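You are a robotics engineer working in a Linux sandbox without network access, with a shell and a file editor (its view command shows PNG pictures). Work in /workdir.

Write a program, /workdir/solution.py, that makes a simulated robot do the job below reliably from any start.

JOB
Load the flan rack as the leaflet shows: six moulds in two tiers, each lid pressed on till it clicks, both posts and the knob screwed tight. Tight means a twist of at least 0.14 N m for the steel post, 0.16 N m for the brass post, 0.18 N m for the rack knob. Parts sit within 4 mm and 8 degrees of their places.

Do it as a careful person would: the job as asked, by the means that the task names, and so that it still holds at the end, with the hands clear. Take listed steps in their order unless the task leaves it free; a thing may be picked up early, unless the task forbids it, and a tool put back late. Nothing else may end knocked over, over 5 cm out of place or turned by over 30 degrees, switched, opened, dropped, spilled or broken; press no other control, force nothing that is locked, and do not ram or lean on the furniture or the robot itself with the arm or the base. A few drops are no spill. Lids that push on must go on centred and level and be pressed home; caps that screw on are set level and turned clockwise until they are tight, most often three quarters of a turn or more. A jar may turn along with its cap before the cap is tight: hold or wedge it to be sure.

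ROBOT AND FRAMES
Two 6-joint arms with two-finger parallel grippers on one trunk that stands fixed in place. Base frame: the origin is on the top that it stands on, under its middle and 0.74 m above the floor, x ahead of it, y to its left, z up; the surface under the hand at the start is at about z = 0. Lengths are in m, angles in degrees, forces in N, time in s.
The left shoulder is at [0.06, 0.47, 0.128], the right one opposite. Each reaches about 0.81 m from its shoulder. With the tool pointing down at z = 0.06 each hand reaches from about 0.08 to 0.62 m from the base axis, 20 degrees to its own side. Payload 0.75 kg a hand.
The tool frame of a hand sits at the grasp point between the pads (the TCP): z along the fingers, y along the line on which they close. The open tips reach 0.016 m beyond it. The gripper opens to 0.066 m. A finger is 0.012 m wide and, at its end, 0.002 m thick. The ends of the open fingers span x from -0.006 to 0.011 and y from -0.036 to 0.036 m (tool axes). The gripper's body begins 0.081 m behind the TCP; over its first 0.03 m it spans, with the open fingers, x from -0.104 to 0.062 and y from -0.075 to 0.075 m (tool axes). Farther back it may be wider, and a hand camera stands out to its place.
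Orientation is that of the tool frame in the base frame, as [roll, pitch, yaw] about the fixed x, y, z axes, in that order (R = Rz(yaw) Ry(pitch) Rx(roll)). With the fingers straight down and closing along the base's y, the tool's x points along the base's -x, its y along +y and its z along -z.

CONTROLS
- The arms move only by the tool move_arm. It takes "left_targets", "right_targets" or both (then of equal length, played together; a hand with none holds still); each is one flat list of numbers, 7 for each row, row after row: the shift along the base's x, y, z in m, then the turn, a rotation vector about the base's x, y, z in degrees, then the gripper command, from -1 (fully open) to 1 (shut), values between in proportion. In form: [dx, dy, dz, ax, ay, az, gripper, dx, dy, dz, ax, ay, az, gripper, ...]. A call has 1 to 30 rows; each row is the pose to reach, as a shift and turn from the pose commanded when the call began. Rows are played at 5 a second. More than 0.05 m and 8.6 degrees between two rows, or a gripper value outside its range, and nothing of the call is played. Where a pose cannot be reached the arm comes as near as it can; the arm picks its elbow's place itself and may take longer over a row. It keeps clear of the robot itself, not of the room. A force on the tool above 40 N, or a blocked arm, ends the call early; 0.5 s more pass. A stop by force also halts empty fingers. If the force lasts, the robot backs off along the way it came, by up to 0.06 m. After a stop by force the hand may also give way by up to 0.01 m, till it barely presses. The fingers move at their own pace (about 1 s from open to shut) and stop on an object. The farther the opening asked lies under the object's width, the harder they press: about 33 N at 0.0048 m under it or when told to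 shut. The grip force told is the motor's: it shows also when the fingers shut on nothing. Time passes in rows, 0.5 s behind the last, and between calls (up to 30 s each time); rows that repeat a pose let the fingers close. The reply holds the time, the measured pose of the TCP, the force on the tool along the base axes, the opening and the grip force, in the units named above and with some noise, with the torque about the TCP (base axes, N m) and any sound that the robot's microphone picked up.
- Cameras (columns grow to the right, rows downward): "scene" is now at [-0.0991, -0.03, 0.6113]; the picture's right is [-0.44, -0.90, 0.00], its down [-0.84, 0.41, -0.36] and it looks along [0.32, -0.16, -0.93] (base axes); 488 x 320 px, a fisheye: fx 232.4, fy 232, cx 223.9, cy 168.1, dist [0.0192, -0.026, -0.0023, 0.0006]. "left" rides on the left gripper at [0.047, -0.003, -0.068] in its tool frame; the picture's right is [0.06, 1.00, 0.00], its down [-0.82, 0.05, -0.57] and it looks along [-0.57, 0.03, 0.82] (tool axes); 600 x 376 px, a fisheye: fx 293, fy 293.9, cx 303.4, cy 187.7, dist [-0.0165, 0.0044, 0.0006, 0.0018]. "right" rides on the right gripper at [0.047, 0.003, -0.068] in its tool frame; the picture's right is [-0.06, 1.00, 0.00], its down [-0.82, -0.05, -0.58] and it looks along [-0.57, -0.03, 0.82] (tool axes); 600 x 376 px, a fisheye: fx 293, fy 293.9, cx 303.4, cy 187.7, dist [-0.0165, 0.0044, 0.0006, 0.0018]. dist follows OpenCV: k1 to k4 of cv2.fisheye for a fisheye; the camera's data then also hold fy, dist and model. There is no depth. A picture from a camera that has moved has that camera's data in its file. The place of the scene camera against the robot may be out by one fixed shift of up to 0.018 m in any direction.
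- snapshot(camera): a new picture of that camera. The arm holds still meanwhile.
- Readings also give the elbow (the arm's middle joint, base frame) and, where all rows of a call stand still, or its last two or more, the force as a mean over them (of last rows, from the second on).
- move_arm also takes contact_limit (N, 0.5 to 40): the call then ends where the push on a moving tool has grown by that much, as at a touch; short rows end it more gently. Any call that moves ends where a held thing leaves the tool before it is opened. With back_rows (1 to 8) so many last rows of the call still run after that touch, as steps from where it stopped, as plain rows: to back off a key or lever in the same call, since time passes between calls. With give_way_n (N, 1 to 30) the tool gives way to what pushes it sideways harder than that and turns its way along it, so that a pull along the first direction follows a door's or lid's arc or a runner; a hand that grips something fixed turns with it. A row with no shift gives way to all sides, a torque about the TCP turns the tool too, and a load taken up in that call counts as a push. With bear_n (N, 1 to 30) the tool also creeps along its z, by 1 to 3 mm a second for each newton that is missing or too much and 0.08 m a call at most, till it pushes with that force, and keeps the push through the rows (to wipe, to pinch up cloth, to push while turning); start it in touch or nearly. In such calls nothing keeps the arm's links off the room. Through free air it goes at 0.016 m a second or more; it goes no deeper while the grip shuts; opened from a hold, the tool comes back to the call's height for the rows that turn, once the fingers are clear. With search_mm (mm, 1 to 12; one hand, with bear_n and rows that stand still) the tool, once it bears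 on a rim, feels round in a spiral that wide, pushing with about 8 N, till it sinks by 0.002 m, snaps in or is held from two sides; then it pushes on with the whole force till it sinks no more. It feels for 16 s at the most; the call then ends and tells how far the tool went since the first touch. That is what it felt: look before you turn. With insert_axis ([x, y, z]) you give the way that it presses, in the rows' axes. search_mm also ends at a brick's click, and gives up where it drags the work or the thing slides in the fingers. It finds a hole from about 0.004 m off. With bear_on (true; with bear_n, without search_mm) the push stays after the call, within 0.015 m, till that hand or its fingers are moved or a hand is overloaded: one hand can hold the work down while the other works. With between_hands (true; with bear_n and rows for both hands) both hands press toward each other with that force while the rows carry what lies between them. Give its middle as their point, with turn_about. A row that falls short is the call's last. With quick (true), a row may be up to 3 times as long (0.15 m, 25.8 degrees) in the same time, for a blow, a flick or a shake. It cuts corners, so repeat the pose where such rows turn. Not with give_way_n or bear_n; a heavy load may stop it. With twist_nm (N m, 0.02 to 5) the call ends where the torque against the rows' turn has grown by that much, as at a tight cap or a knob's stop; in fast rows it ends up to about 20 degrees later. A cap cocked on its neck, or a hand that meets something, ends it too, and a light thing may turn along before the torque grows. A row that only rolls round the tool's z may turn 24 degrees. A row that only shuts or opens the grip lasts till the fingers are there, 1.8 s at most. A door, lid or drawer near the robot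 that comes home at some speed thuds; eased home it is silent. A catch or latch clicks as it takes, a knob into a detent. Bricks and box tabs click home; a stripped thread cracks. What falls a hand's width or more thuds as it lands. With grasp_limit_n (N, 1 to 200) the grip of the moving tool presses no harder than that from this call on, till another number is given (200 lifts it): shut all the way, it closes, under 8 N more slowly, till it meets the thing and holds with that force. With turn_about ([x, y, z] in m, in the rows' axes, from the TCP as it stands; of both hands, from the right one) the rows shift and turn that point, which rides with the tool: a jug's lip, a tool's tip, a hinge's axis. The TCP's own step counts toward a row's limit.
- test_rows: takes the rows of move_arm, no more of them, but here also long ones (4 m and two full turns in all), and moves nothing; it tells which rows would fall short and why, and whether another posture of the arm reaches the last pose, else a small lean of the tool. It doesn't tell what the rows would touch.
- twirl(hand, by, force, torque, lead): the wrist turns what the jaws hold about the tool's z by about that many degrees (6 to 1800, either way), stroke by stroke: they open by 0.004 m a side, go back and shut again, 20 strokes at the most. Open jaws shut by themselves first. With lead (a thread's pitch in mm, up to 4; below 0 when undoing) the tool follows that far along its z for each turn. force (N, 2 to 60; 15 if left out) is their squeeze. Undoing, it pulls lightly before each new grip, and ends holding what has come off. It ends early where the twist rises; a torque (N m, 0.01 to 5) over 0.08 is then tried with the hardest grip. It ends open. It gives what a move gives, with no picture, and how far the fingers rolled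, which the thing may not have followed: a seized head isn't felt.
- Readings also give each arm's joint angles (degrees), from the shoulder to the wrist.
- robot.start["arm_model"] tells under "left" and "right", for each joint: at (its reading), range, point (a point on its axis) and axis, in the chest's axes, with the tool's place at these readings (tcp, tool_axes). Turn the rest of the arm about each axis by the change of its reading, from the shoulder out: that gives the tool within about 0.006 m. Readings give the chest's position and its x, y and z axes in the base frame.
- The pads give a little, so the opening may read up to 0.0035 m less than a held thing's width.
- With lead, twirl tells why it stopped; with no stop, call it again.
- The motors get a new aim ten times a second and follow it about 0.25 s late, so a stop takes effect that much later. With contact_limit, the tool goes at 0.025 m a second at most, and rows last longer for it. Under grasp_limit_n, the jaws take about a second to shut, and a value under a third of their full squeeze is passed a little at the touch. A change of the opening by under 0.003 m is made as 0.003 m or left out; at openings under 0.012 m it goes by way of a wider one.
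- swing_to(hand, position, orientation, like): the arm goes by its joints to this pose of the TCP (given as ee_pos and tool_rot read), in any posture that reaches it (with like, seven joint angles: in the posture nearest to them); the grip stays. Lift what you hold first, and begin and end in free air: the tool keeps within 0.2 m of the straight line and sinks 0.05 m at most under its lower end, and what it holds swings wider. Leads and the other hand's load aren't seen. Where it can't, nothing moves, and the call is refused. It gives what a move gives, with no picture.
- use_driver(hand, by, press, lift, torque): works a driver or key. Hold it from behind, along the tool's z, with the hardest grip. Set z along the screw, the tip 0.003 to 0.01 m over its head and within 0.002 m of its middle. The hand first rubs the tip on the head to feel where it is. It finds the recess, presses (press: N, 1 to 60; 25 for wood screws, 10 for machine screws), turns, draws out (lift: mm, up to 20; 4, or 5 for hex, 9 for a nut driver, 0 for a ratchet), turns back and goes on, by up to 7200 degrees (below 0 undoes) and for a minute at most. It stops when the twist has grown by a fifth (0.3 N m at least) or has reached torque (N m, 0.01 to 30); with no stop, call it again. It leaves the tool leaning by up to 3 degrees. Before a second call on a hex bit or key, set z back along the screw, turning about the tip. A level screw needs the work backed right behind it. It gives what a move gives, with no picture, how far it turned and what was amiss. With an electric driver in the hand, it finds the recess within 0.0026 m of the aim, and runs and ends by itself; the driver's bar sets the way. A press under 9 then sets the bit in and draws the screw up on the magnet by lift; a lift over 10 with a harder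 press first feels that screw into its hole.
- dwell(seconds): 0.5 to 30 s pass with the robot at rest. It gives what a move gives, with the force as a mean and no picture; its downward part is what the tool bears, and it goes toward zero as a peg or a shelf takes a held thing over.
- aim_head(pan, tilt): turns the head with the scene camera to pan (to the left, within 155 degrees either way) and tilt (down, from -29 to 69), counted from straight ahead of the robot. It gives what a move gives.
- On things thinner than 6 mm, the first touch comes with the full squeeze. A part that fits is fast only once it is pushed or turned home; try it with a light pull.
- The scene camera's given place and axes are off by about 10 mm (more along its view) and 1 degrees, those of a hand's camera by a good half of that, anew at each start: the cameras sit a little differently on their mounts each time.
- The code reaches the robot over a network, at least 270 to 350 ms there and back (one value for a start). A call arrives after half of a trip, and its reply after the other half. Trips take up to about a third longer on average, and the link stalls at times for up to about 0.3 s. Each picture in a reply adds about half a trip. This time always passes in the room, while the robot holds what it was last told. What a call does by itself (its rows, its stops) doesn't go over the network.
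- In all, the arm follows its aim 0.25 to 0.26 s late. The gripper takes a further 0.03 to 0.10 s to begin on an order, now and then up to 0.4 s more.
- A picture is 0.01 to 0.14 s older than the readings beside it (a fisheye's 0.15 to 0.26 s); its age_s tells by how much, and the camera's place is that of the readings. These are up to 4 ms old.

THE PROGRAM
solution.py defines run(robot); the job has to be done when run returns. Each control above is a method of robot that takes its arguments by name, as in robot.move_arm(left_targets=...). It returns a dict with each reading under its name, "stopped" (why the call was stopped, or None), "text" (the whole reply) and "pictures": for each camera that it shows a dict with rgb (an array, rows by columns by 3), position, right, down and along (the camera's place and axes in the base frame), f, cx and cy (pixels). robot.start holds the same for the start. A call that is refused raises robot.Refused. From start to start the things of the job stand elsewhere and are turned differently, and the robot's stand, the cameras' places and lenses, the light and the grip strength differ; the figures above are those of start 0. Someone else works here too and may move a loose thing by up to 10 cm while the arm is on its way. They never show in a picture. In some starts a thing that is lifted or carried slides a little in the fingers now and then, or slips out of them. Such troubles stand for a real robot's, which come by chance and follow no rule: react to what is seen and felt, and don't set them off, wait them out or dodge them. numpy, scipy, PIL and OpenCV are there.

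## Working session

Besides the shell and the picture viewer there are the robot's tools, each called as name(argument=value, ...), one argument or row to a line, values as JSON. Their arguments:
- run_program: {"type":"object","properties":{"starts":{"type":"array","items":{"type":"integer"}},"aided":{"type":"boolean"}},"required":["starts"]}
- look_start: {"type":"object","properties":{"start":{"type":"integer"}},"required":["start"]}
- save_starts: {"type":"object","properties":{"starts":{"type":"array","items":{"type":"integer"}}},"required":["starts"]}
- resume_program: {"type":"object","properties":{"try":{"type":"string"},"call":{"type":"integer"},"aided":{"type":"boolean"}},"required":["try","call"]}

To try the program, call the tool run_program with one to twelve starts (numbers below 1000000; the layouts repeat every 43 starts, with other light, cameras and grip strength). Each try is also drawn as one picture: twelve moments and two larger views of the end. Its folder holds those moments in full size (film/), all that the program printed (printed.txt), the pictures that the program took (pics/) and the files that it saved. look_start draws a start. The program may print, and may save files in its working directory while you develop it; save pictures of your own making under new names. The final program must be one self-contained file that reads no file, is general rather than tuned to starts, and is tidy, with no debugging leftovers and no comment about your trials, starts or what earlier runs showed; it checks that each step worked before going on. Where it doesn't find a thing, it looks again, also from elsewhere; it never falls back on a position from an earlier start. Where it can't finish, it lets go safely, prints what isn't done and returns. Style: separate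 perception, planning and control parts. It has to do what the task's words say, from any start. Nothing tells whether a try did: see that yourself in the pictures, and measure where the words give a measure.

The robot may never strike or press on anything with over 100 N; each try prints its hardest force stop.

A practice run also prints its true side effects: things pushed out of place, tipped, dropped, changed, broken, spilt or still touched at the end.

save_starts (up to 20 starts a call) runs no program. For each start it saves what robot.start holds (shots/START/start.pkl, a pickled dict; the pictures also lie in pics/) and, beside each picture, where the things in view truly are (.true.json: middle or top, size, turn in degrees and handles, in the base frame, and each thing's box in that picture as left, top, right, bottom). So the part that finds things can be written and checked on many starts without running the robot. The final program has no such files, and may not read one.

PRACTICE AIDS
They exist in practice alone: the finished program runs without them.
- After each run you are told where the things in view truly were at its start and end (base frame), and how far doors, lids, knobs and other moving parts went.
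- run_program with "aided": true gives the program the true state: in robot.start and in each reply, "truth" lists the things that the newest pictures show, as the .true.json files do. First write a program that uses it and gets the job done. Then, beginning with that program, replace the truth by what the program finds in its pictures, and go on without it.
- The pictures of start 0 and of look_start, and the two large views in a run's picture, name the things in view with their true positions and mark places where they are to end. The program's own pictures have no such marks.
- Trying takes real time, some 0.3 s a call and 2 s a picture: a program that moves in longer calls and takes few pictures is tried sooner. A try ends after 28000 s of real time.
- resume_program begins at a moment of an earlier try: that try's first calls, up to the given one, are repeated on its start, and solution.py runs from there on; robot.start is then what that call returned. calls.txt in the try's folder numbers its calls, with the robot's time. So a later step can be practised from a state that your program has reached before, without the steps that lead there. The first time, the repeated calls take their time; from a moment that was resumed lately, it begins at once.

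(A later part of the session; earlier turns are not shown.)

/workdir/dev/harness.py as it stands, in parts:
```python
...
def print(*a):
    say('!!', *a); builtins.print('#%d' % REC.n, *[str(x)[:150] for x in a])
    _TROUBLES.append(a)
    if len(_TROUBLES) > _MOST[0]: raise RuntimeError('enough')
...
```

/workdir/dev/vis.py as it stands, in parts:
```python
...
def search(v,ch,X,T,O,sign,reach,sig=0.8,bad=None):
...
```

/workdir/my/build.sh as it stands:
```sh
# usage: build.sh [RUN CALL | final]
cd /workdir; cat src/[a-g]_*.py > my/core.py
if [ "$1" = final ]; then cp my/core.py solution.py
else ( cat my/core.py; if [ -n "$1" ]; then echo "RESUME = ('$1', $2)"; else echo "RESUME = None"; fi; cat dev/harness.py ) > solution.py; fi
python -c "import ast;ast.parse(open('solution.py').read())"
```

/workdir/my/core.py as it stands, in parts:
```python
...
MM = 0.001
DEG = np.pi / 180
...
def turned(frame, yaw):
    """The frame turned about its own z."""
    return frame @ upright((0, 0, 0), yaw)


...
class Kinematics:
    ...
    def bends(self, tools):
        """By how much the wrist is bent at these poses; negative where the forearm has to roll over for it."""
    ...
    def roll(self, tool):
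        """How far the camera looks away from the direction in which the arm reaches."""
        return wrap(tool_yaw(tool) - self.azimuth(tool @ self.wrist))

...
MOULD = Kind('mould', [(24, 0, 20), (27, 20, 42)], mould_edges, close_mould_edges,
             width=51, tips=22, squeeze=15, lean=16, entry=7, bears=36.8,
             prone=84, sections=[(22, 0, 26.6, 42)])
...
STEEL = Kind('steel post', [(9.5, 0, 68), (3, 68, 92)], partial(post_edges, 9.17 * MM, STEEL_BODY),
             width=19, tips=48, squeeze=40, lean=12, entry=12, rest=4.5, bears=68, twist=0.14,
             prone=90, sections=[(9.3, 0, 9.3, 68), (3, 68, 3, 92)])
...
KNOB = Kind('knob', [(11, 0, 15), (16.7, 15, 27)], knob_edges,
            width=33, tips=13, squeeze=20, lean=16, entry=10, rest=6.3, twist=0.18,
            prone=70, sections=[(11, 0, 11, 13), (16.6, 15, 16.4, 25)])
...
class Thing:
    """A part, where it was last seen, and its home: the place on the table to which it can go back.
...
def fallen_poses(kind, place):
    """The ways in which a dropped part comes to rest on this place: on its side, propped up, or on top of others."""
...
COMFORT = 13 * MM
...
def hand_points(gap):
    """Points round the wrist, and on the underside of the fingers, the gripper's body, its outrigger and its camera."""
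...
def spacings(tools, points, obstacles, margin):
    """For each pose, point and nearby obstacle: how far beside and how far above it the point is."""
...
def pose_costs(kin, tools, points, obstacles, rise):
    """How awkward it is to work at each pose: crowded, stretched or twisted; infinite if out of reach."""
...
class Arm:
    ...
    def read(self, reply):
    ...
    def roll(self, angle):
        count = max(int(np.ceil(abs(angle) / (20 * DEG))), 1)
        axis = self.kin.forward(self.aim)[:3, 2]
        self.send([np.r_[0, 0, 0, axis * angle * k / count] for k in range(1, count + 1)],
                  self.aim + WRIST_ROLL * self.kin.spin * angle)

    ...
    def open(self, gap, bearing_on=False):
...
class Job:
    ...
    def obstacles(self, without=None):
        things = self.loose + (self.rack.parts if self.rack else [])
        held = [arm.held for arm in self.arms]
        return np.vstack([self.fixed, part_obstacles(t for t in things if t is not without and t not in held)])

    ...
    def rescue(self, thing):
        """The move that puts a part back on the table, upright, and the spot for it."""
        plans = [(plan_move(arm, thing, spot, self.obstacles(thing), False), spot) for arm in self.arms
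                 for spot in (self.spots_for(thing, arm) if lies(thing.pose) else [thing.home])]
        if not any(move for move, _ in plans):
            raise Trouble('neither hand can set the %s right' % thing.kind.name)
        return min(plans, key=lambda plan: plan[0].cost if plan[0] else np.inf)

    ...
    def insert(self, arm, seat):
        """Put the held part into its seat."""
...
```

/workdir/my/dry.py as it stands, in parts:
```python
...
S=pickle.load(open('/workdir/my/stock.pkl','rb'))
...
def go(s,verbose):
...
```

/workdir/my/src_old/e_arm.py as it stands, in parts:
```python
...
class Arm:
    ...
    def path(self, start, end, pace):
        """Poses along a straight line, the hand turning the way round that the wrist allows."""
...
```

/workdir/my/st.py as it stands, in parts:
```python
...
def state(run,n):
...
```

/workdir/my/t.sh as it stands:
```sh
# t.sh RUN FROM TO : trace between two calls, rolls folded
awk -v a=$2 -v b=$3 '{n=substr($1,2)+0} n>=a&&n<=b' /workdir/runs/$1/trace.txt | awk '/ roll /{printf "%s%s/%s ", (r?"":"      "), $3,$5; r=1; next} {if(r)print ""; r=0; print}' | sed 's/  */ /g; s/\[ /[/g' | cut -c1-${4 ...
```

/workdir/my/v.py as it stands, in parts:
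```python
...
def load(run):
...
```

```bash
cd /workdir && cat > /tmp/d7.py <<'EOF'
import sys; sys.path.insert(0,'/workdir/my')
import dry, core
from core import *
pm=core.plan_move
def plan_move(arm,thing,target,obst,into):
    m=pm(arm,thing,target,obst,into)
    if m and thing.kind is KNOB:
        for nm,fr in (('take',thing.pose),('put',turned(target,m.turn))):
            t=(fr@m.grasp)[None]; print(nm,arm.side,fr[:3,3]/MM,pose_costs(arm.kin,t,hand_points(KNOB.opening),obst,.03),'bend',arm.kin.bends(t)/DEG,'roll',arm.kin.roll(t[0])/DEG)
            b,a,w=spacings(t,hand_points(KNOB.opening),obst,COMFORT); d=np.maximum(b,a).min(1)[0]; print('   ',(d[d<COMFORT]/MM)[:20],w[d<COMFORT][:20]*10)
    return m
core.plan_move=plan_move
dry.go(7,True)
b,g,L=dry.S[7]; print([(n,p[:2,3]/MM) for n,p in L])
EOF
python /tmp/d7.py 2>&1 | tail -20; ls shots/7/pics
```

```text
take right [ 126. -566.    0.] [1075.] bend [53.] roll 5.4692241201251495
    [ 6. 10.  4.  0.  1. 12. 12.  1. -1. -7.  0.  2.  8.  3. 11.  1. -2. -6. -5. -1.] [1. 1. 1. 1. 1. 1. 1. 1. 1. 1. 1. 1. 1. 1. 1. 1. 1. 1. 1. 1.]
put right [242. -69. 167.] [0.] bend [89.] roll -4.845815447449384
    [] []
take right [ 126. -566.    0.] [1075.] bend [53.] roll 5.4692241201251495
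    [ 6. 10.  4.  0.  1. 12. 12.  1. -1. -7.  0.  2.  8.  3. 11.  1. -2. -6. -5. -1.] [1. 1. 1. 1. 1. 1. 1. 1. 1. 1. 1. 1. 1. 1. 1. 1. 1. 1. 1. 1.]
put right [242. -69. 167.] [0.] bend [89.] roll -4.845815447449384
    [] []
7 cpu 12 t 831 moR12/36 moL0/0 moL4/17 liR0/76 liR0/76 liR0/76 stL*0/0 stR0/39 shL4/27 brR0/0 moL*0/0 moR0/2 moL0/1 moL*0/9 moR0/0 liR0/77 liR0/76 liR0/84 coR0/5 knR0/1075
[('cover', array([ 400., -428.])), ('shelf', array([410., 276.])), ('mould', array([232., 244.])), ('mould', array([466.,  92.])), ('mould', array([296.,  94.])), ('mould', array([236., 352.])), ('mould', array([382.,  94.])), ('mould', array([156., 130.])), ('lid', array([ 462., -248.])), ('lid', array([ 222., -484.])), ('lid', array([ 290., -246.])), ('lid', array([ 376., -248.])), ('lid', array([ 224., -394.])), ('lid', array([ 226., -306.])), ('brass post', array([ 302., -312.])), ('knob', array([ 126., -566.])), ('steel post', array([312., 160.]))]
000_left.json
000_left.png
000_left.true.json
000_right.json
000_right.png
000_right.true.json
000_scene.json
000_scene.png
000_scene.true.json
```

```bash
cd /workdir && sh my/build.sh 029_start46 415 && ls runs/029_start46/state_* && tail -c 300 solution.py | head -5; grep -n "^RESUME" solution.py
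```

```text
runs/029_start46/state_112.pkl
runs/029_start46/state_140.pkl
runs/029_start46/state_167.pkl
runs/029_start46/state_203.pkl
runs/029_start46/state_231.pkl
runs/029_start46/state_256.pkl
runs/029_start46/state_312.pkl
runs/029_start46/state_316.pkl
runs/029_start46/state_360.pkl
runs/029_start46/state_364.pkl
runs/029_start46/state_411.pkl
runs/029_start46/state_415.pkl
runs/029_start46/state_65.pkl
runs/029_start46/state_94.pkl
dir/runs/%s/state_%d.pkl' % RESUME)).load())
        Job.__init__ = resumed
    try: _job(REC)
    except Exception: say(traceback.format_exc()); builtins.print(traceback.format_exc()[-600:])
    finally:
2251:RESUME = ('029_start46', 415)
```

resume_program(
  try="029_start46",
  call=415,
  aided=true,
)

```text
start 46: the program ran to its end; ended at 2853 s after 1056 calls; force stops 0; side effects: none; picture: runs/034_start46/film.png
truly, at the start (base frame, m): flan rack base middle [0.379, -0.065, 0.013], turned 3.0 degrees; flan mould middle [0.233, 0.34, 0.027], turned -90.0 degrees; flan mould middle [0.233, 0.25, 0.027], turned -90.0 degrees; flan mould middle [0.22, 0.157, 0.027], turned 129.0 degrees; flan mould middle [0.298, 0.1, 0.027], turned -90.0 degrees; flan mould middle [0.385, 0.089, 0.027], turned -136.0 degrees; flan mould middle [0.468, 0.1, 0.027], turned -90.0 degrees; rack shelf middle [0.406, 0.282, 0.013], turned -90.0 degrees; rack cover middle [0.406, -0.422, 0.013], turned -90.0 degrees; mould lid middle [0.233, -0.48, 0.017], turned -90.0 degrees; mould lid middle [0.233, -0.39, 0.017], turned -90.0 degrees; mould lid middle [0.053, -0.198, 0.011], turned 118.0 degrees; mould lid middle [0.298, -0.24, 0.017], turned -90.0 degrees; mould lid middle [0.384, -0.24, 0.017], turned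 -90.0 degrees; mould lid middle [0.468, -0.24, 0.017], turned -90.0 degrees; steel post middle [0.312, 0.168, 0.052], turned -90.0 degrees
truly, at the end (base frame, m): flan rack base middle [0.38, -0.065, 0.013], turned 2.0 degrees; flan mould middle [0.382, -0.122, 0.106], turned -152.0 degrees; flan mould middle [0.427, -0.036, 0.106], turned 93.0 degrees; flan mould middle [0.427, -0.036, 0.035], turned -110.0 degrees; flan mould middle [0.331, -0.039, 0.035], turned -155.0 degrees; flan mould middle [0.33, -0.041, 0.106], turned -138.0 degrees; rack shelf middle [0.38, -0.066, 0.089], turned -118.0 degrees; rack cover middle [0.38, -0.066, 0.16], turned -61.0 degrees; mould lid middle [0.382, -0.122, 0.132], turned -11.0 degrees; mould lid middle [0.427, -0.036, 0.132], turned -79.0 degrees; mould lid middle [0.331, -0.039, 0.062], turned -69.0 degrees; mould lid middle [0.33, -0.041, 0.132], turned -78.0 degrees; brass post middle [0.38, -0.065, 0.136], turned -78.0 degrees; rack knob middle [0.38, -0.065, 0.181], turned -82.0 degrees; lid tray middle [0.348, -0.362, 0.006], turned -90.0 degrees; yellow t-shirt middle [0.391, 0.518, 0.037], its own corners (two of the hem, then the upper outer ends) [[0.388, 0.522, 0.029], [0.397, 0.513, 0.006], [0.413, 0.587, 0.006], [0.402, 0.438, 0.026]], the middle of its top edge [0.453, 0.522, 0.01], 21% lying open
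#418 Trouble: neither hand can set the steel post right.
#478 Trouble: the left arm cannot reach there.
#564 Trouble: the right arm was stopped: stopped in row 6 (right hand): the held thing left the tool; the commanded pose is now the measured one.
#1471 The rack is loaded.
```

```bash
cd /workdir && sh my/t.sh 034_start46 415 690 200 | grep -v "settle\|  dip\|roll\| [-0-9]*/[-0-9]"; python my/tight.py 034
```

```text
#415 === t 0 cpu 1 put on a steel post 11
#415 choose left steel post at [251.3 83.7 14. ] lean 58 yaw -98 cost 205 spot [-18. 212.] seat [382.6 -63.3 13.9]
#418 sight steel post shot 418 sup 0.44 52 d [-0.5 -4.8 -1.1] [0.7 -0. 1.2]
#418 search_fallen steel post shot 418 sup 0.57 70 d [5.8 39.5 14.6] [93.9 -10.5 -0.7]
#418 refound [245.3 32.2 9.8] axis [-12. -99. -7.8] q [74.1 49.9 43.7 -14.8 110.7 -28.6] true [242. 33.] z -10.0 tilt 106 yaw 146.0
#418 === t 968 cpu 9 put on a steel post 11
#418 !! Trouble: neither hand can set the steel post right.
#459 sight_rack rack shot 447 sup 0.65 275 d [2.3 -0.5 -2.2] [0.1 -0.1 -0.2]
#459 sight_rack rack shot 424 sup 0.68 281 d [0.8 -2.7 -4.8] [0.2 0.5 0.4]
#459 sight_rack rack shot 451 sup 0.69 288 d [0.1 -2. 1.2] [-0.1 0.2 -0.1]
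#459 stock cover [410. -424. 6.]; shelf [412. 284. 6.]; mould [234. 338. 6.]; mould [472. 100. 6.]; mould [222. 156. 6.]; lid [474. -240. 6.]; lid [302. -240. 6.]; lid [234. -480. 6.]; brass post [314
#459 === t 1065 cpu 24 put on a steel post 11
#459 choose right steel post at [244. 24. 0.] lean 0 yaw 70 cost 38 spot None seat [382.7 -65.3 15.1]
#461 sight_rack rack shot 461 sup 0.62 139 d [-0. 2.2 -1.2] [0.2 -0.3 0.1]
#461 preview seat shift [0. 0. 0.]
#463 sight steel post shot 463 sup 0.31 31 d [-2.2 -6.1 -0.6] [-0.1 -0.4 0. ]
#463 search_fallen steel post shot 463 sup 0.49 64 d [7.8 60.6 17.8] [83.2 -13.5 1.1]
#463 refound [245. 39.3 8.4] axis [-14.8 -98.4 9.9] q [69.9 36.6 51.7 -0.7 91.8 -0.5] true [242. 33.] z -10.0 tilt 106 yaw 146.0
#463 === t 1089 cpu 32 put on a steel post 11
#463 choose left steel post at [251.8 84.6 17.8] lean 58 yaw -99 cost 205 spot [2. 176.] seat [382.6 -63.1 13.9]
#466 sight steel post shot 466 sup 0.54 64 d [0.8 -5.6 -5.6] [2.9 -0.4 -0.1]
#466 search_fallen steel post shot 466 sup 0.59 73 d [6.8 38.3 10.7] [94.3 -11.4 -1.6]
#466 refound [245.7 33.5 2.8] axis [-15. -98.8 4.9] q [73.8 49.1 43.7 -14.4 110.7 -29.2] true [242. 33.] z -10.0 tilt 106 yaw 146.0
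#468 sight steel post shot 468 sup 0.49 58 d [-0. -0.5 4.4] [2.9 -0.5 -0.2]
#468 refound [245.5 33. 7.2] axis [-15.3 -98.8 -0.3] q [74.4 53.6 42.2 -15.6 110.8 -29. ] true [242. 33.] z -10.0 tilt 106 yaw 146.0
#478 shut gap 18.10 N 33.10
#478 !! Trouble: the left arm cannot reach there.
#479 laying home [2. 176. 0.] tilt 0
#482 sight_held steel post shot 482 sup 0.68 70 d [-2.6 5.8 0.5] [13.4 5.2 -0.1]
#484 release: foot [-0.4 174.3 -1.8] tilt 0.5 q [143.8 9.6 159.8 -107.4 69.8 168.3] true [-5. 176.] z 1.0 tilt 2 yaw -100.0
#487 laid down []
#530 sight_rack rack shot 518 sup 0.64 285 d [-1.1 -1.1 0.8] [0.3 0.6 -0.2]
#530 sight_rack rack shot 512 sup 0.69 220 d [1.4 -2.9 0.5] [-0.5 0.1 0.1]
#530 sight_rack rack shot 499 sup 0.63 295 d [-0. -1.4 -1.8] [0.8 0.4 0.5]
#530 stock cover [410. -424. 6.]; shelf [412. 284. 6.]; mould [234. 338. 6.]; mould [470. 100. 6.]; mould [222. 158. 6.]; lid [472. -240. 6.]; lid [302. -240. 6.]; lid [236. -480. 6.]; brass post [314
#530 === t 1246 cpu 54 put on a steel post 11
#530 choose left steel post at [2. 172. 0.] lean 0 yaw -120 cost 0 spot [210. -26.] seat [382.7 -64.8 12.2]
#533 sight steel post shot 533 sup 0.76 83 d [-3.3 0.4 -0. ] [-0.2 0.1 0. ]
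#535 sight steel post shot 535 sup 0.66 73 d [-0.7 -0.6 -2.5] [0.1 0.3 -0. ]
#539 shut gap 18.10 N 33.20
#540 took left steel post at [-4. 171.8 -2.5] lean 0 yaw -120 cost 0 true [-7. 174.] z 24.0 tilt 1 yaw -100.0
#540 laying home [210. -26. 0.] tilt 0
#542 sight_held steel post shot 542 sup 0.73 56 d [0.9 -0.2 0.9] [0.3 -1.1 -0. ]
#544 release: foot [210.7 -26.1 -2.5] tilt 0.2 q [74.3 36.7 67.4 -2. 76.2 1. ] true [206. -26.] z 0.0 tilt 0 yaw -50.0
#547 laid down []
#547 === t 1295 cpu 56 put on a steel post 11
#547 choose right steel post at [210. -26. 0.] lean 0 yaw 70 cost 37 spot None seat [382.7 -64.8 12.2]
#550 sight_rack rack shot 550 sup 0.62 137 d [-0.2 1.4 1.6] [-0.9 -0.4 -0.6]
#550 preview seat shift [0. 0. 0.]
#552 sight steel post shot 552 sup 0.63 64 d [0.7 0.8 3.1] [0. 0.2 0. ]
#554 sight steel post shot 554 sup 0.78 80 d [-0.1 -0.2 0. ] [-0. 0.1 -0. ]
#562 shut gap 18.10 N 32.90
#563 took right steel post at [208.6 -25.4 3.1] lean 0 yaw 70 cost 38 true [206. -28.] z 19.0 tilt 1 yaw -50.0
#564 > move_arm stopped in row 6 (right hand): the held thing left the tool; the commanded pose is now the measured one
#564 !! Trouble: the right arm was stopped: stopped in row 6 (right hand): the held thing left the tool; the commanded pose is now the measured one.
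#608 sight_rack rack shot 596 sup 0.62 275 d [1.9 -0.5 -1.3] [0.3 0.2 -0.3]
#608 sight_rack rack shot 577 sup 0.68 305 d [-0.1 -1.8 -1.9] [0.6 0.8 0.4]
#608 sight_rack rack shot 573 sup 0.70 284 d [1.4 -2.6 -4.9] [0.1 0.5 0.3]
#608 stock cover [410. -424. 6.]; shelf [410. 284. 6.]; mould [234. 338. 6.]; mould [470. 100. 6.]; mould [222. 158. 6.]; lid [472. -240. 6.]; lid [302. -240. 6.]; lid [236. -480. 6.]; brass post [314
#608 === t 1423 cpu 72 put on a steel post 11
#608 choose right steel post at [188. -154. 0.] lean 0 yaw 70 cost 37 spot None seat [382.5 -65.1 11.9]
#610 sight_rack rack shot 610 sup 0.59 126 d [0. 1.7 2.2] [-0.7 -0.7 -0.4]
#610 preview seat shift [0. 0. 0.]
#612 sight steel post shot 612 sup 0.23 23 d [5.8 -0.9 -0.3] [0. 0.1 -0. ]
#612 search_fallen steel post shot 612 sup 0.76 93 d [-26.5 22.8 10.3] [57.6 68.2 -0.3]
#612 refound [196.6 -161. 0.8] axis [76.2 -64.8 1.2] q [68.5 -1.3 107.8 -0.9 73.8 -2.7] true [194. -163.] z -2.0 tilt 90 yaw 50.0
#612 === t 1448 cpu 80 put on a steel post 11
#612 choose right steel post at [161.5 -131.2 10.3] lean 50 yaw 140 cost 11 spot [-26. -236.] seat [382.4 -63.2 14.1]
#615 sight steel post shot 615 sup 0.47 58 d [-5.2 2.6 -3.3] [0.8 1. 0.3]
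#615 search_fallen steel post shot 615 sup 0.52 68 d [-48.8 39.8 9.9] [60.4 71.6 -0.2]
#615 refound [191.6 -158.3 -2.6] axis [76.5 -64.4 -1.1] q [39.2 8.8 123.3 42.4 64.8 -125.8] true [194. -163.] z -2.0 tilt 90 yaw 50.0
#619 sight steel post shot 619 sup 0.64 75 d [5.9 -2.1 0.7] [-0.6 -0.7 -0.3]
#619 refound [197.3 -160.6 -1.8] axis [76.2 -64.8 0.5] q [45.7 8.5 124.1 38.7 58.2 60.4] true [194. -163.] z -2.0 tilt 90 yaw 50.0
#629 shut gap 18.10 N 32.90
#630 took right steel post at [162.3 -130.8 7.7] lean 58 yaw -40 cost 14 true [194. -167.] z 64.0 tilt 89 yaw 52.0
#630 laying home [-26. -236. 0.] tilt 0
#634 sight_held steel post shot 634 sup 0.58 50 d [0.5 -0. -1.3] [0.3 -0.6 0. ]
#636 release: foot [-26.4 -231.9 1. ] tilt 1.0 q [67.1 -12.7 165.7 89.2 55.3 -148.3] true [-25. -236.] z 0.0 tilt 2 yaw -141.0
#639 laid down []
#639 === t 1525 cpu 89 put on a steel post 11
#639 choose right steel post at [-26. -236. 0.] lean 0 yaw 110 cost 38 spot None seat [382.4 -63.2 14.1]
#642 sight_rack rack shot 642 sup 0.63 133 d [-0.2 -0.2 0.1] [-0.2 0.1 0.1]
#642 preview seat shift [0. 0. 0.]
#644 sight steel post shot 644 sup 0.70 71 d [0. 1.2 1.2] [0.1 0.1 0. ]
#646 sight steel post shot 646 sup 0.81 85 d [-0.2 -0.8 1.9] [-0.3 0.1 -0. ]
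#652 shut gap 18.10 N 32.90
#653 took right steel post at [-22.2 -233.6 3.1] lean 0 yaw 110 cost 38 true [-26. -233.] z 25.0 tilt 1 yaw -142.0
#655 sight_held steel post shot 655 sup 0.71 50 d [0.2 0.8 -1.2] [0.4 -0.4 0. ]
#655 sight_rack rack shot 655 sup 0.64 70 d [0.3 -0.2 0.5] [0. -0. 0.]
#657 dip -11.53 [0.1 0.3] z -7.54 n 1 bias 0.26
#657 lowered [-0.2 0.3 4.5] [] 
#658 sight_held steel post shot 658 sup 0.66 45 d [0.2 1.1 -0.9] [0.9 -0.3 -0. ]
#658 sight_rack rack shot 658 sup 0.68 64 d [-0.2 0.5 0.1] [-0. 0.2 -0.3]
#658 on stud True [0. 0.6 3.5] true [379. -64.] z 18.0 tilt 0 yaw -160.0 r 0.0 ang -33.0 dyaw -163.0 base [379. -64.] 3.0
#658 === t 1564 cpu 90 tighten the steel post 11
#659 swivel 150.00 foot moved [-0.3 -2.5 -1. ]
#665 sight steel post shot 665 sup 0.70 76 d [0.1 -0.6 -0.8] [0.2 -0.2 -0. ]
#667 shut gap 18.10 N 33.00
#667 regrip h 3.75 N 40 true [379. -64.] z 18.0 tilt 0 yaw 50.0 r 0.0 ang -33.0 dyaw 47.0 base [379. -64.] 3.0 | plate true [379. -64.] z 0.0 tilt 0 yaw 3.0 r 0.0 ang -33.0 dyaw 0.0 base [379. -64.] 3
#684 wound 0.00 idle 0.11
#690 sight steel post shot 690 sup 0.73 80 d [-0.2 0.2 -1.4] [0.2 -0.2 0. ]
034_start46
  steel N40 20/5 20/22 3/23 | steel  shelf 0 cover 0 base 0
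  steel N50 3/24 3/20 3/24 3/23 3/23 3/19 3/17 3/17 3/26 | steel  shelf 0 cover 0 base 0
  brass N40 20/-5 20/9 3/15 | steel 0 shelf -1 cover 0 base 0
  brass N50 3/20 3/24 | steel 0 shelf 0 cover 0 base 0
  knob  N20 20/2 20/16 3/19 3/20 3/22 | steel 0 shelf -1 cover -9 base 0
```

```bash
cd /workdir && cat my/st.py; cat > my/mc_right.py <<'EOF'
import sys; sys.path.insert(0,'/workdir/my')
from st import *
import core
from core import *
np.set_printoptions(precision=0,suppress=True,linewidth=200)
rng=np.random.default_rng(int(sys.argv[3]))
job=state(sys.argv[1],int(sys.argv[2]))
for a in job.arms: a.shunned=[]
res={}
for kind in (MOULD,STEEL,KNOB):
    out=[]
    while len(out)<30:
        p=np.r_[rng.uniform(.12,.52),rng.uniform(-.35,.35),0]
        ob=job.obstacles()
        if (np.hypot(*(ob[:,:2]-p[:2]).T)-ob[:,2]).min()<kind.height/2+.005: continue
        f=fallen_poses(kind,p)[rng.integers(90)]
        t=Thing(kind,f); job.loose.append(t)
        try: m,sp=job.rescue(t); out.append(m.cost); 
        except Trouble: out.append(np.inf); print('  none',kind.name,p/MM,f[:3,2]*100)
        job.loose.remove(t)
    print(kind.name,np.sort(out),flush=True)
EOF
cd my; (python mc_right.py 029_start46 256 1 > /tmp/a.txt & python mc_right.py 029_start44 610 2 > /tmp/b.txt; wait); cat /tmp/a.txt /tmp/b.txt
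```

```text
"""Load a saved state of a run into a Job (no robot)."""
import sys,gzip,pickle; sys.path.insert(0,'/workdir/my')
import core
from core import *
np.set_printoptions(precision=1,suppress=True,linewidth=200,sign=' ')
class R:
    class Refused(Exception): pass
class U(pickle.Unpickler):
    def persistent_load(s,i): return R if i[0]=='robot' else next(k for k in list(STOCK)+[BASE] if k.name==i[1])
def state(run,n):
    import cv2
    r=pickle.load(open('/workdir/runs/%s/log.pkl'%run,'rb'))['r']; R.start=r
    job=Job(R); d=U(gzip.open('/workdir/runs/%s/state_%d.pkl'%(run,n))).load()
    things=[Thing(t['kind'],t['pose']) for t in d['things']]
    for t,x in zip(things,d['things']): t.__dict__.update(x)
    job.loose,parts=things[:d['nloose']],things[d['nloose']:]
    job.rack=Rack(parts[0]); job.rack.parts,job.rack.level=parts,d['level']
    job.ground=Ground.__new__(Ground); job.ground.__dict__.update(d['ground']); job.__dict__.update(d['rest'])
    for a,x in zip(job.arms,d['arms']): a.__dict__.update(x)
    return job
def text(m): return '%s lean %.0f yaw %.0f cost %.0f'%(m.arm.side[0],tilt_of(-m.grasp)/DEG,tool_yaw(m.thing.pose@m.grasp)/DEG,m.cost) if m else '-'
  none mould [ 289.  229.    0.] [-37.  92.  10.]
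  none mould [232. -10.   0.] [ 67.  74.  10.]
  none mould [ 206.   98.    0.] [ 56. -82.  10.]
  none mould [ 289.   63.    0.] [ 31. -95.  10.]
  none mould [ 130.  121.    0.] [-93.  34.  10.]
  none mould [191. -73.   0.] [-37. -92.  10.]
  none mould [ 122. -166.    0.] [-96. -27.  10.]
  none mould [ 162.   93.    0.] [-84.  53.  10.]
  none mould [ 425.  139.    0.] [-3. 99. 10.]
  none mould [ 164. -208.    0.] [-84.  53.  10.]
  none mould [ 234. -130.    0.] [-24. -96.  10.]
  none mould [ 424.   68.    0.] [-37.  92.  10.]
  none mould [ 173.    4.    0.] [-10.  99.  10.]
mould [    6.     9.    11.    12.    15.    16.    62.    76.   115.   324.   451.   491.   515.   819.  1282.  1482.  1615.    inf    inf    inf    inf    inf    inf    inf    inf    inf    inf    inf
    inf    inf]
  none steel post [ 225.  244.    0.] [ 24.  97.   0.]
  none steel post [131. -37.   0.] [-81. -59.   0.]
  none steel post [ 221. -297.    0.] [-94. -34.   0.]
  none steel post [ 174. -318.    0.] [-94.  34.   0.]
  none steel post [ 197.   26.    0.] [ 50.  87.   0.]
  none steel post [167. -98.   0.] [ 62.  79.   0.]
  none steel post [134. -49.   0.] [-24. -97.  -0.]
  none steel post [183. -80.   0.] [-44. -90.   0.]
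  none steel post [ 129.  228.    0.] [ 24.  97.   0.]
  none steel post [ 145. -285.    0.] [-100.    0.    0.]
  none steel post [ 256.  262.    0.] [-96.  28.   0.]
  none steel post [ 186. -156.    0.] [-94.  34.   0.]
  none steel post [ 290.   53.    0.] [-96. -28.   0.]
  none steel post [ 274.   42.    0.] [-91. -41.   0.]
  none steel post [220. -70.   0.] [-77. -64.   0.]
  none steel post [ 229.   53.    0.] [-44.  90.   0.]
  none steel post [ 227. -152.    0.] [ 31. -95.   0.]
  none steel post [217.  -4.   0.] [-62.  79.   0.]
  none steel post [190. -10.   0.] [-100.   -7.    0.]
steel post [   7.    9.    9.   10.   11.   12.   14.   21.   85.  165.  929.   inf   inf   inf   inf   inf   inf   inf   inf   inf   inf   inf   inf   inf   inf   inf   inf   inf   inf   inf]
  none knob [ 141.  229.    0.] [-29.  89.  34.]
  none knob [184. -41.   0.] [ 35. -87.  34.]
  none knob [199. -16.   0.] [-10. -93.  34.]
  none knob [ 282. -140.    0.] [-63. -70.  34.]
  none knob [ 188.   80.    0.] [-63.  70.  34.]
  none knob [ 517.  158.    0.] [-76.  55.  34.]
  none knob [ 325. -167.    0.] [-23. -91.  34.]
  none knob [230. -56.   0.] [-72.  60.  34.]
  none knob [ 342.   52.    0.] [-92. -20.  34.]
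  none knob [ 264.   38.    0.] [ 53.  78.  34.]
  none knob [ 228.   89.    0.] [ 29. -89.  34.]
knob [    4.     6.    14.    14.    15.    19.    26.    78.    82.   130.   146.   201.   303.   308.   357.   498.   855.  1998.  2578.    inf    inf    inf    inf    inf    inf    inf    inf    inf
    inf    inf]
  none mould [ 225. -141.    0.] [-84.  53.  10.]
  none mould [ 157.   70.    0.] [ 37. -92.  10.]
  none mould [ 373.  327.    0.] [-88.  47.  10.]
  none mould [ 195. -108.    0.] [-88. -47.  10.]
  none mould [ 476.  193.    0.] [-99.   0.  10.]
  none mould [ 247.  297.    0.] [ 17.  98.  10.]
  none mould [ 162. -209.    0.] [-97.  21.  10.]
  none mould [ 357.  253.    0.] [ 24.  96.  10.]
  none mould [452.  -1.   0.] [-91.  40.  10.]
  none mould [454. -80.   0.] [-37. -92.  10.]
  none mould [ 189. -223.    0.] [ 17. -98.  10.]
  none mould [ 396.   39.    0.] [-91. -40.  10.]
  none mould [ 137. -143.    0.] [-98.  14.  10.]
  none mould [ 247. -316.    0.] [-93.  34.  10.]
  none mould [ 179. -203.    0.] [  3. -99.  10.]
  none mould [ 241.   79.    0.] [-91.  40.  10.]
  none mould [ 234.  287.    0.] [-96.  27.  10.]
mould [    5.     5.     7.     8.    51.   174.   217.   287.   507.   528.   680.  1018.  1609.    inf    inf    inf    inf    inf    inf    inf    inf    inf    inf    inf    inf    inf    inf    inf
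    inf    inf]
  none steel post [ 154. -172.    0.] [ 67. -74.   0.]
  none steel post [ 282.  332.    0.] [-72.  69.   0.]
  none steel post [ 507. -319.    0.] [-81. -59.   0.]
  none steel post [ 507.  311.    0.] [-67. -74.   0.]
  none steel post [ 371.  135.    0.] [  3. 100.  -0.]
  none steel post [181. -77.   0.] [-67.  74.   0.]
  none steel post [ 415.  331.    0.] [-91. -41.   0.]
  none steel post [ 327.  124.    0.] [ 62.  79.   0.]
  none steel post [ 317.  290.    0.] [ 17.  98.   0.]
  none steel post [ 452.  324.    0.] [  -3. -100.    0.]
  none steel post [ 137.  140.    0.] [-98. -21.   0.]
  none steel post [ 315.  274.    0.] [-17.  98.   0.]
  none steel post [ 389.  163.    0.] [-56.  83.   0.]
  none steel post [181. -47.   0.] [ 77. -64.   0.]
  none steel post [ 155. -244.    0.] [-99. -14.   0.]
steel post [   5.    5.    5.    5.    5.    5.    6.    8.   19.  111.  216.  255.  272.  490.  570.   inf   inf   inf   inf   inf   inf   inf   inf   inf   inf   inf   inf   inf   inf   inf]
  none knob [449. -30.   0.] [-47. -81.  34.]
  none knob [ 193.  167.    0.] [-10.  93.  34.]
  none knob [ 192. -140.    0.] [-41.  84.  34.]
  none knob [ 129. -124.    0.] [-3. 94. 34.]
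  none knob [ 455. -106.    0.] [ 16. -93.  34.]
  none knob [ 501.  194.    0.] [-90. -26.  34.]
  none knob [ 172.  220.    0.] [ 16.  93.  34.]
  none knob [ 267. -180.    0.] [ 16. -93.  34.]
  none knob [468. -62.   0.] [ 76.  55.  34.]
knob [     4.      5.      7.      7.      8.      9.     22.     29.    239.    292.    311.    459.    625.    879.   1206.   1478.   2779.   4643.   7480.  12255.  23137.     inf     inf     inf
     inf     inf     inf     inf     inf     inf]
```

```bash
cd /workdir && cat > my/drops.py <<'EOF'
import sys,re,glob; sys.path.insert(0,'/workdir/my')
from v import load
import numpy as np
np.set_printoptions(precision=0,suppress=True,linewidth=200)
for d in sorted(glob.glob('/workdir/runs/0*')):
    try: txt=open(d+'/trace.txt').read()
    except OSError: continue
    run=d.split('/')[-1]
    if sys.argv[1:] and run<sys.argv[1]: continue
    hits=[int(m[1]) for m in re.finditer(r'#(\d+) +> move_arm.*left the tool',txt)]+[int(m[1]) for m in re.finditer(r'#(\d+) !!.*has left the hand',txt)]
    if not hits: continue
    L,C=load(run)
    for n in hits:
        took=[m for m in re.finditer(r'#(\d+) +took (\w+) ([a-z ]+) at (\[[^\]]*\])',txt) if int(m[1])<=n]
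        if not took: continue
        t=took[-1]; c=C[n]; s=t[2]; rows=np.reshape(c['kw'].get(s+'_targets',[0]*7),(-1,7))
        base=[x for k in C if k<n for x in (C[k].get('r') or {}).get('truth',[]) if x['name']=='flan rack base']
        p=np.array(c['r'][s+'_ee_pos'])
        row=re.search(r'row (\d+)',c['r']['text'])
        print(run,n,t[3],'calls after take',n-int(t[1]),'row',row and row[1],'of',len(rows),'from',t[4],'at',p*1e3,'dist to base %.0f'%(1e3*np.hypot(*(p-base[-1]['centre'])[:2])) if base else '')
EOF
python my/drops.py
```

```text
010_start0 581 brass post calls after take 99 row 3 of 3 from [ 314.7 -308.1    4.1] at [348. -69. 153.] dist to base 11
017_start1 303 steel post calls after take 21 row 6 of 1 from [ 310.6  170.8    7.2] at [222. 368. 245.] dist to base 452
017_start4 832 cover calls after take 1 row 7 of 20 from [ 414.9 -471.3    5.2] at [ 380. -360.  112.] dist to base 245
017_start6 378 steel post calls after take 103 row 1 of 1 from [ 155.    49.1    0.2] at [357. -72.  80.] dist to base 10
017_start6 501 shelf calls after take 32 row 6 of 6 from [165.8 -92.7  -1. ] at [ 309. -306.   81.] dist to base 249
017_start6 1012 lid calls after take 25 row 6 of 6 from [ 467.5 -244.7    7. ] at [ 408. -421.   50.] dist to base 364
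021_start14 546 shelf calls after take 1 row 6 of 13 from [183.2 -43.5   0.7] at [295. -50. 158.] dist to base 80
021_start14 607 shelf calls after take 62 row 5 of 6 from [183.2 -43.5   0.7] at [240. -40.  58.] dist to base 137
021_start14 666 shelf calls after take 121 row 6 of 6 from [183.2 -43.5   0.7] at [238. -45.  56.] dist to base 138
022_start4 437 steel post calls after take 135 row 5 of 1 from [221.  -20.9   2.7] at [ 212. -379.  240.] dist to base 281
029_start46 269 steel post calls after take 1 row 10 of 13 from [ 314.3  168.7    5.9] at [218. -17.  88.] dist to base 168
029_start55 408 shelf calls after take 1 row 12 of 19 from [ 401.6  231.2    6.7] at [292. -21. 154.] dist to base 104
034_start46 564 steel post calls after take 1 row 6 of 12 from [208.6 -25.4   3.1] at [322. -51. 160.] dist to base 59
```

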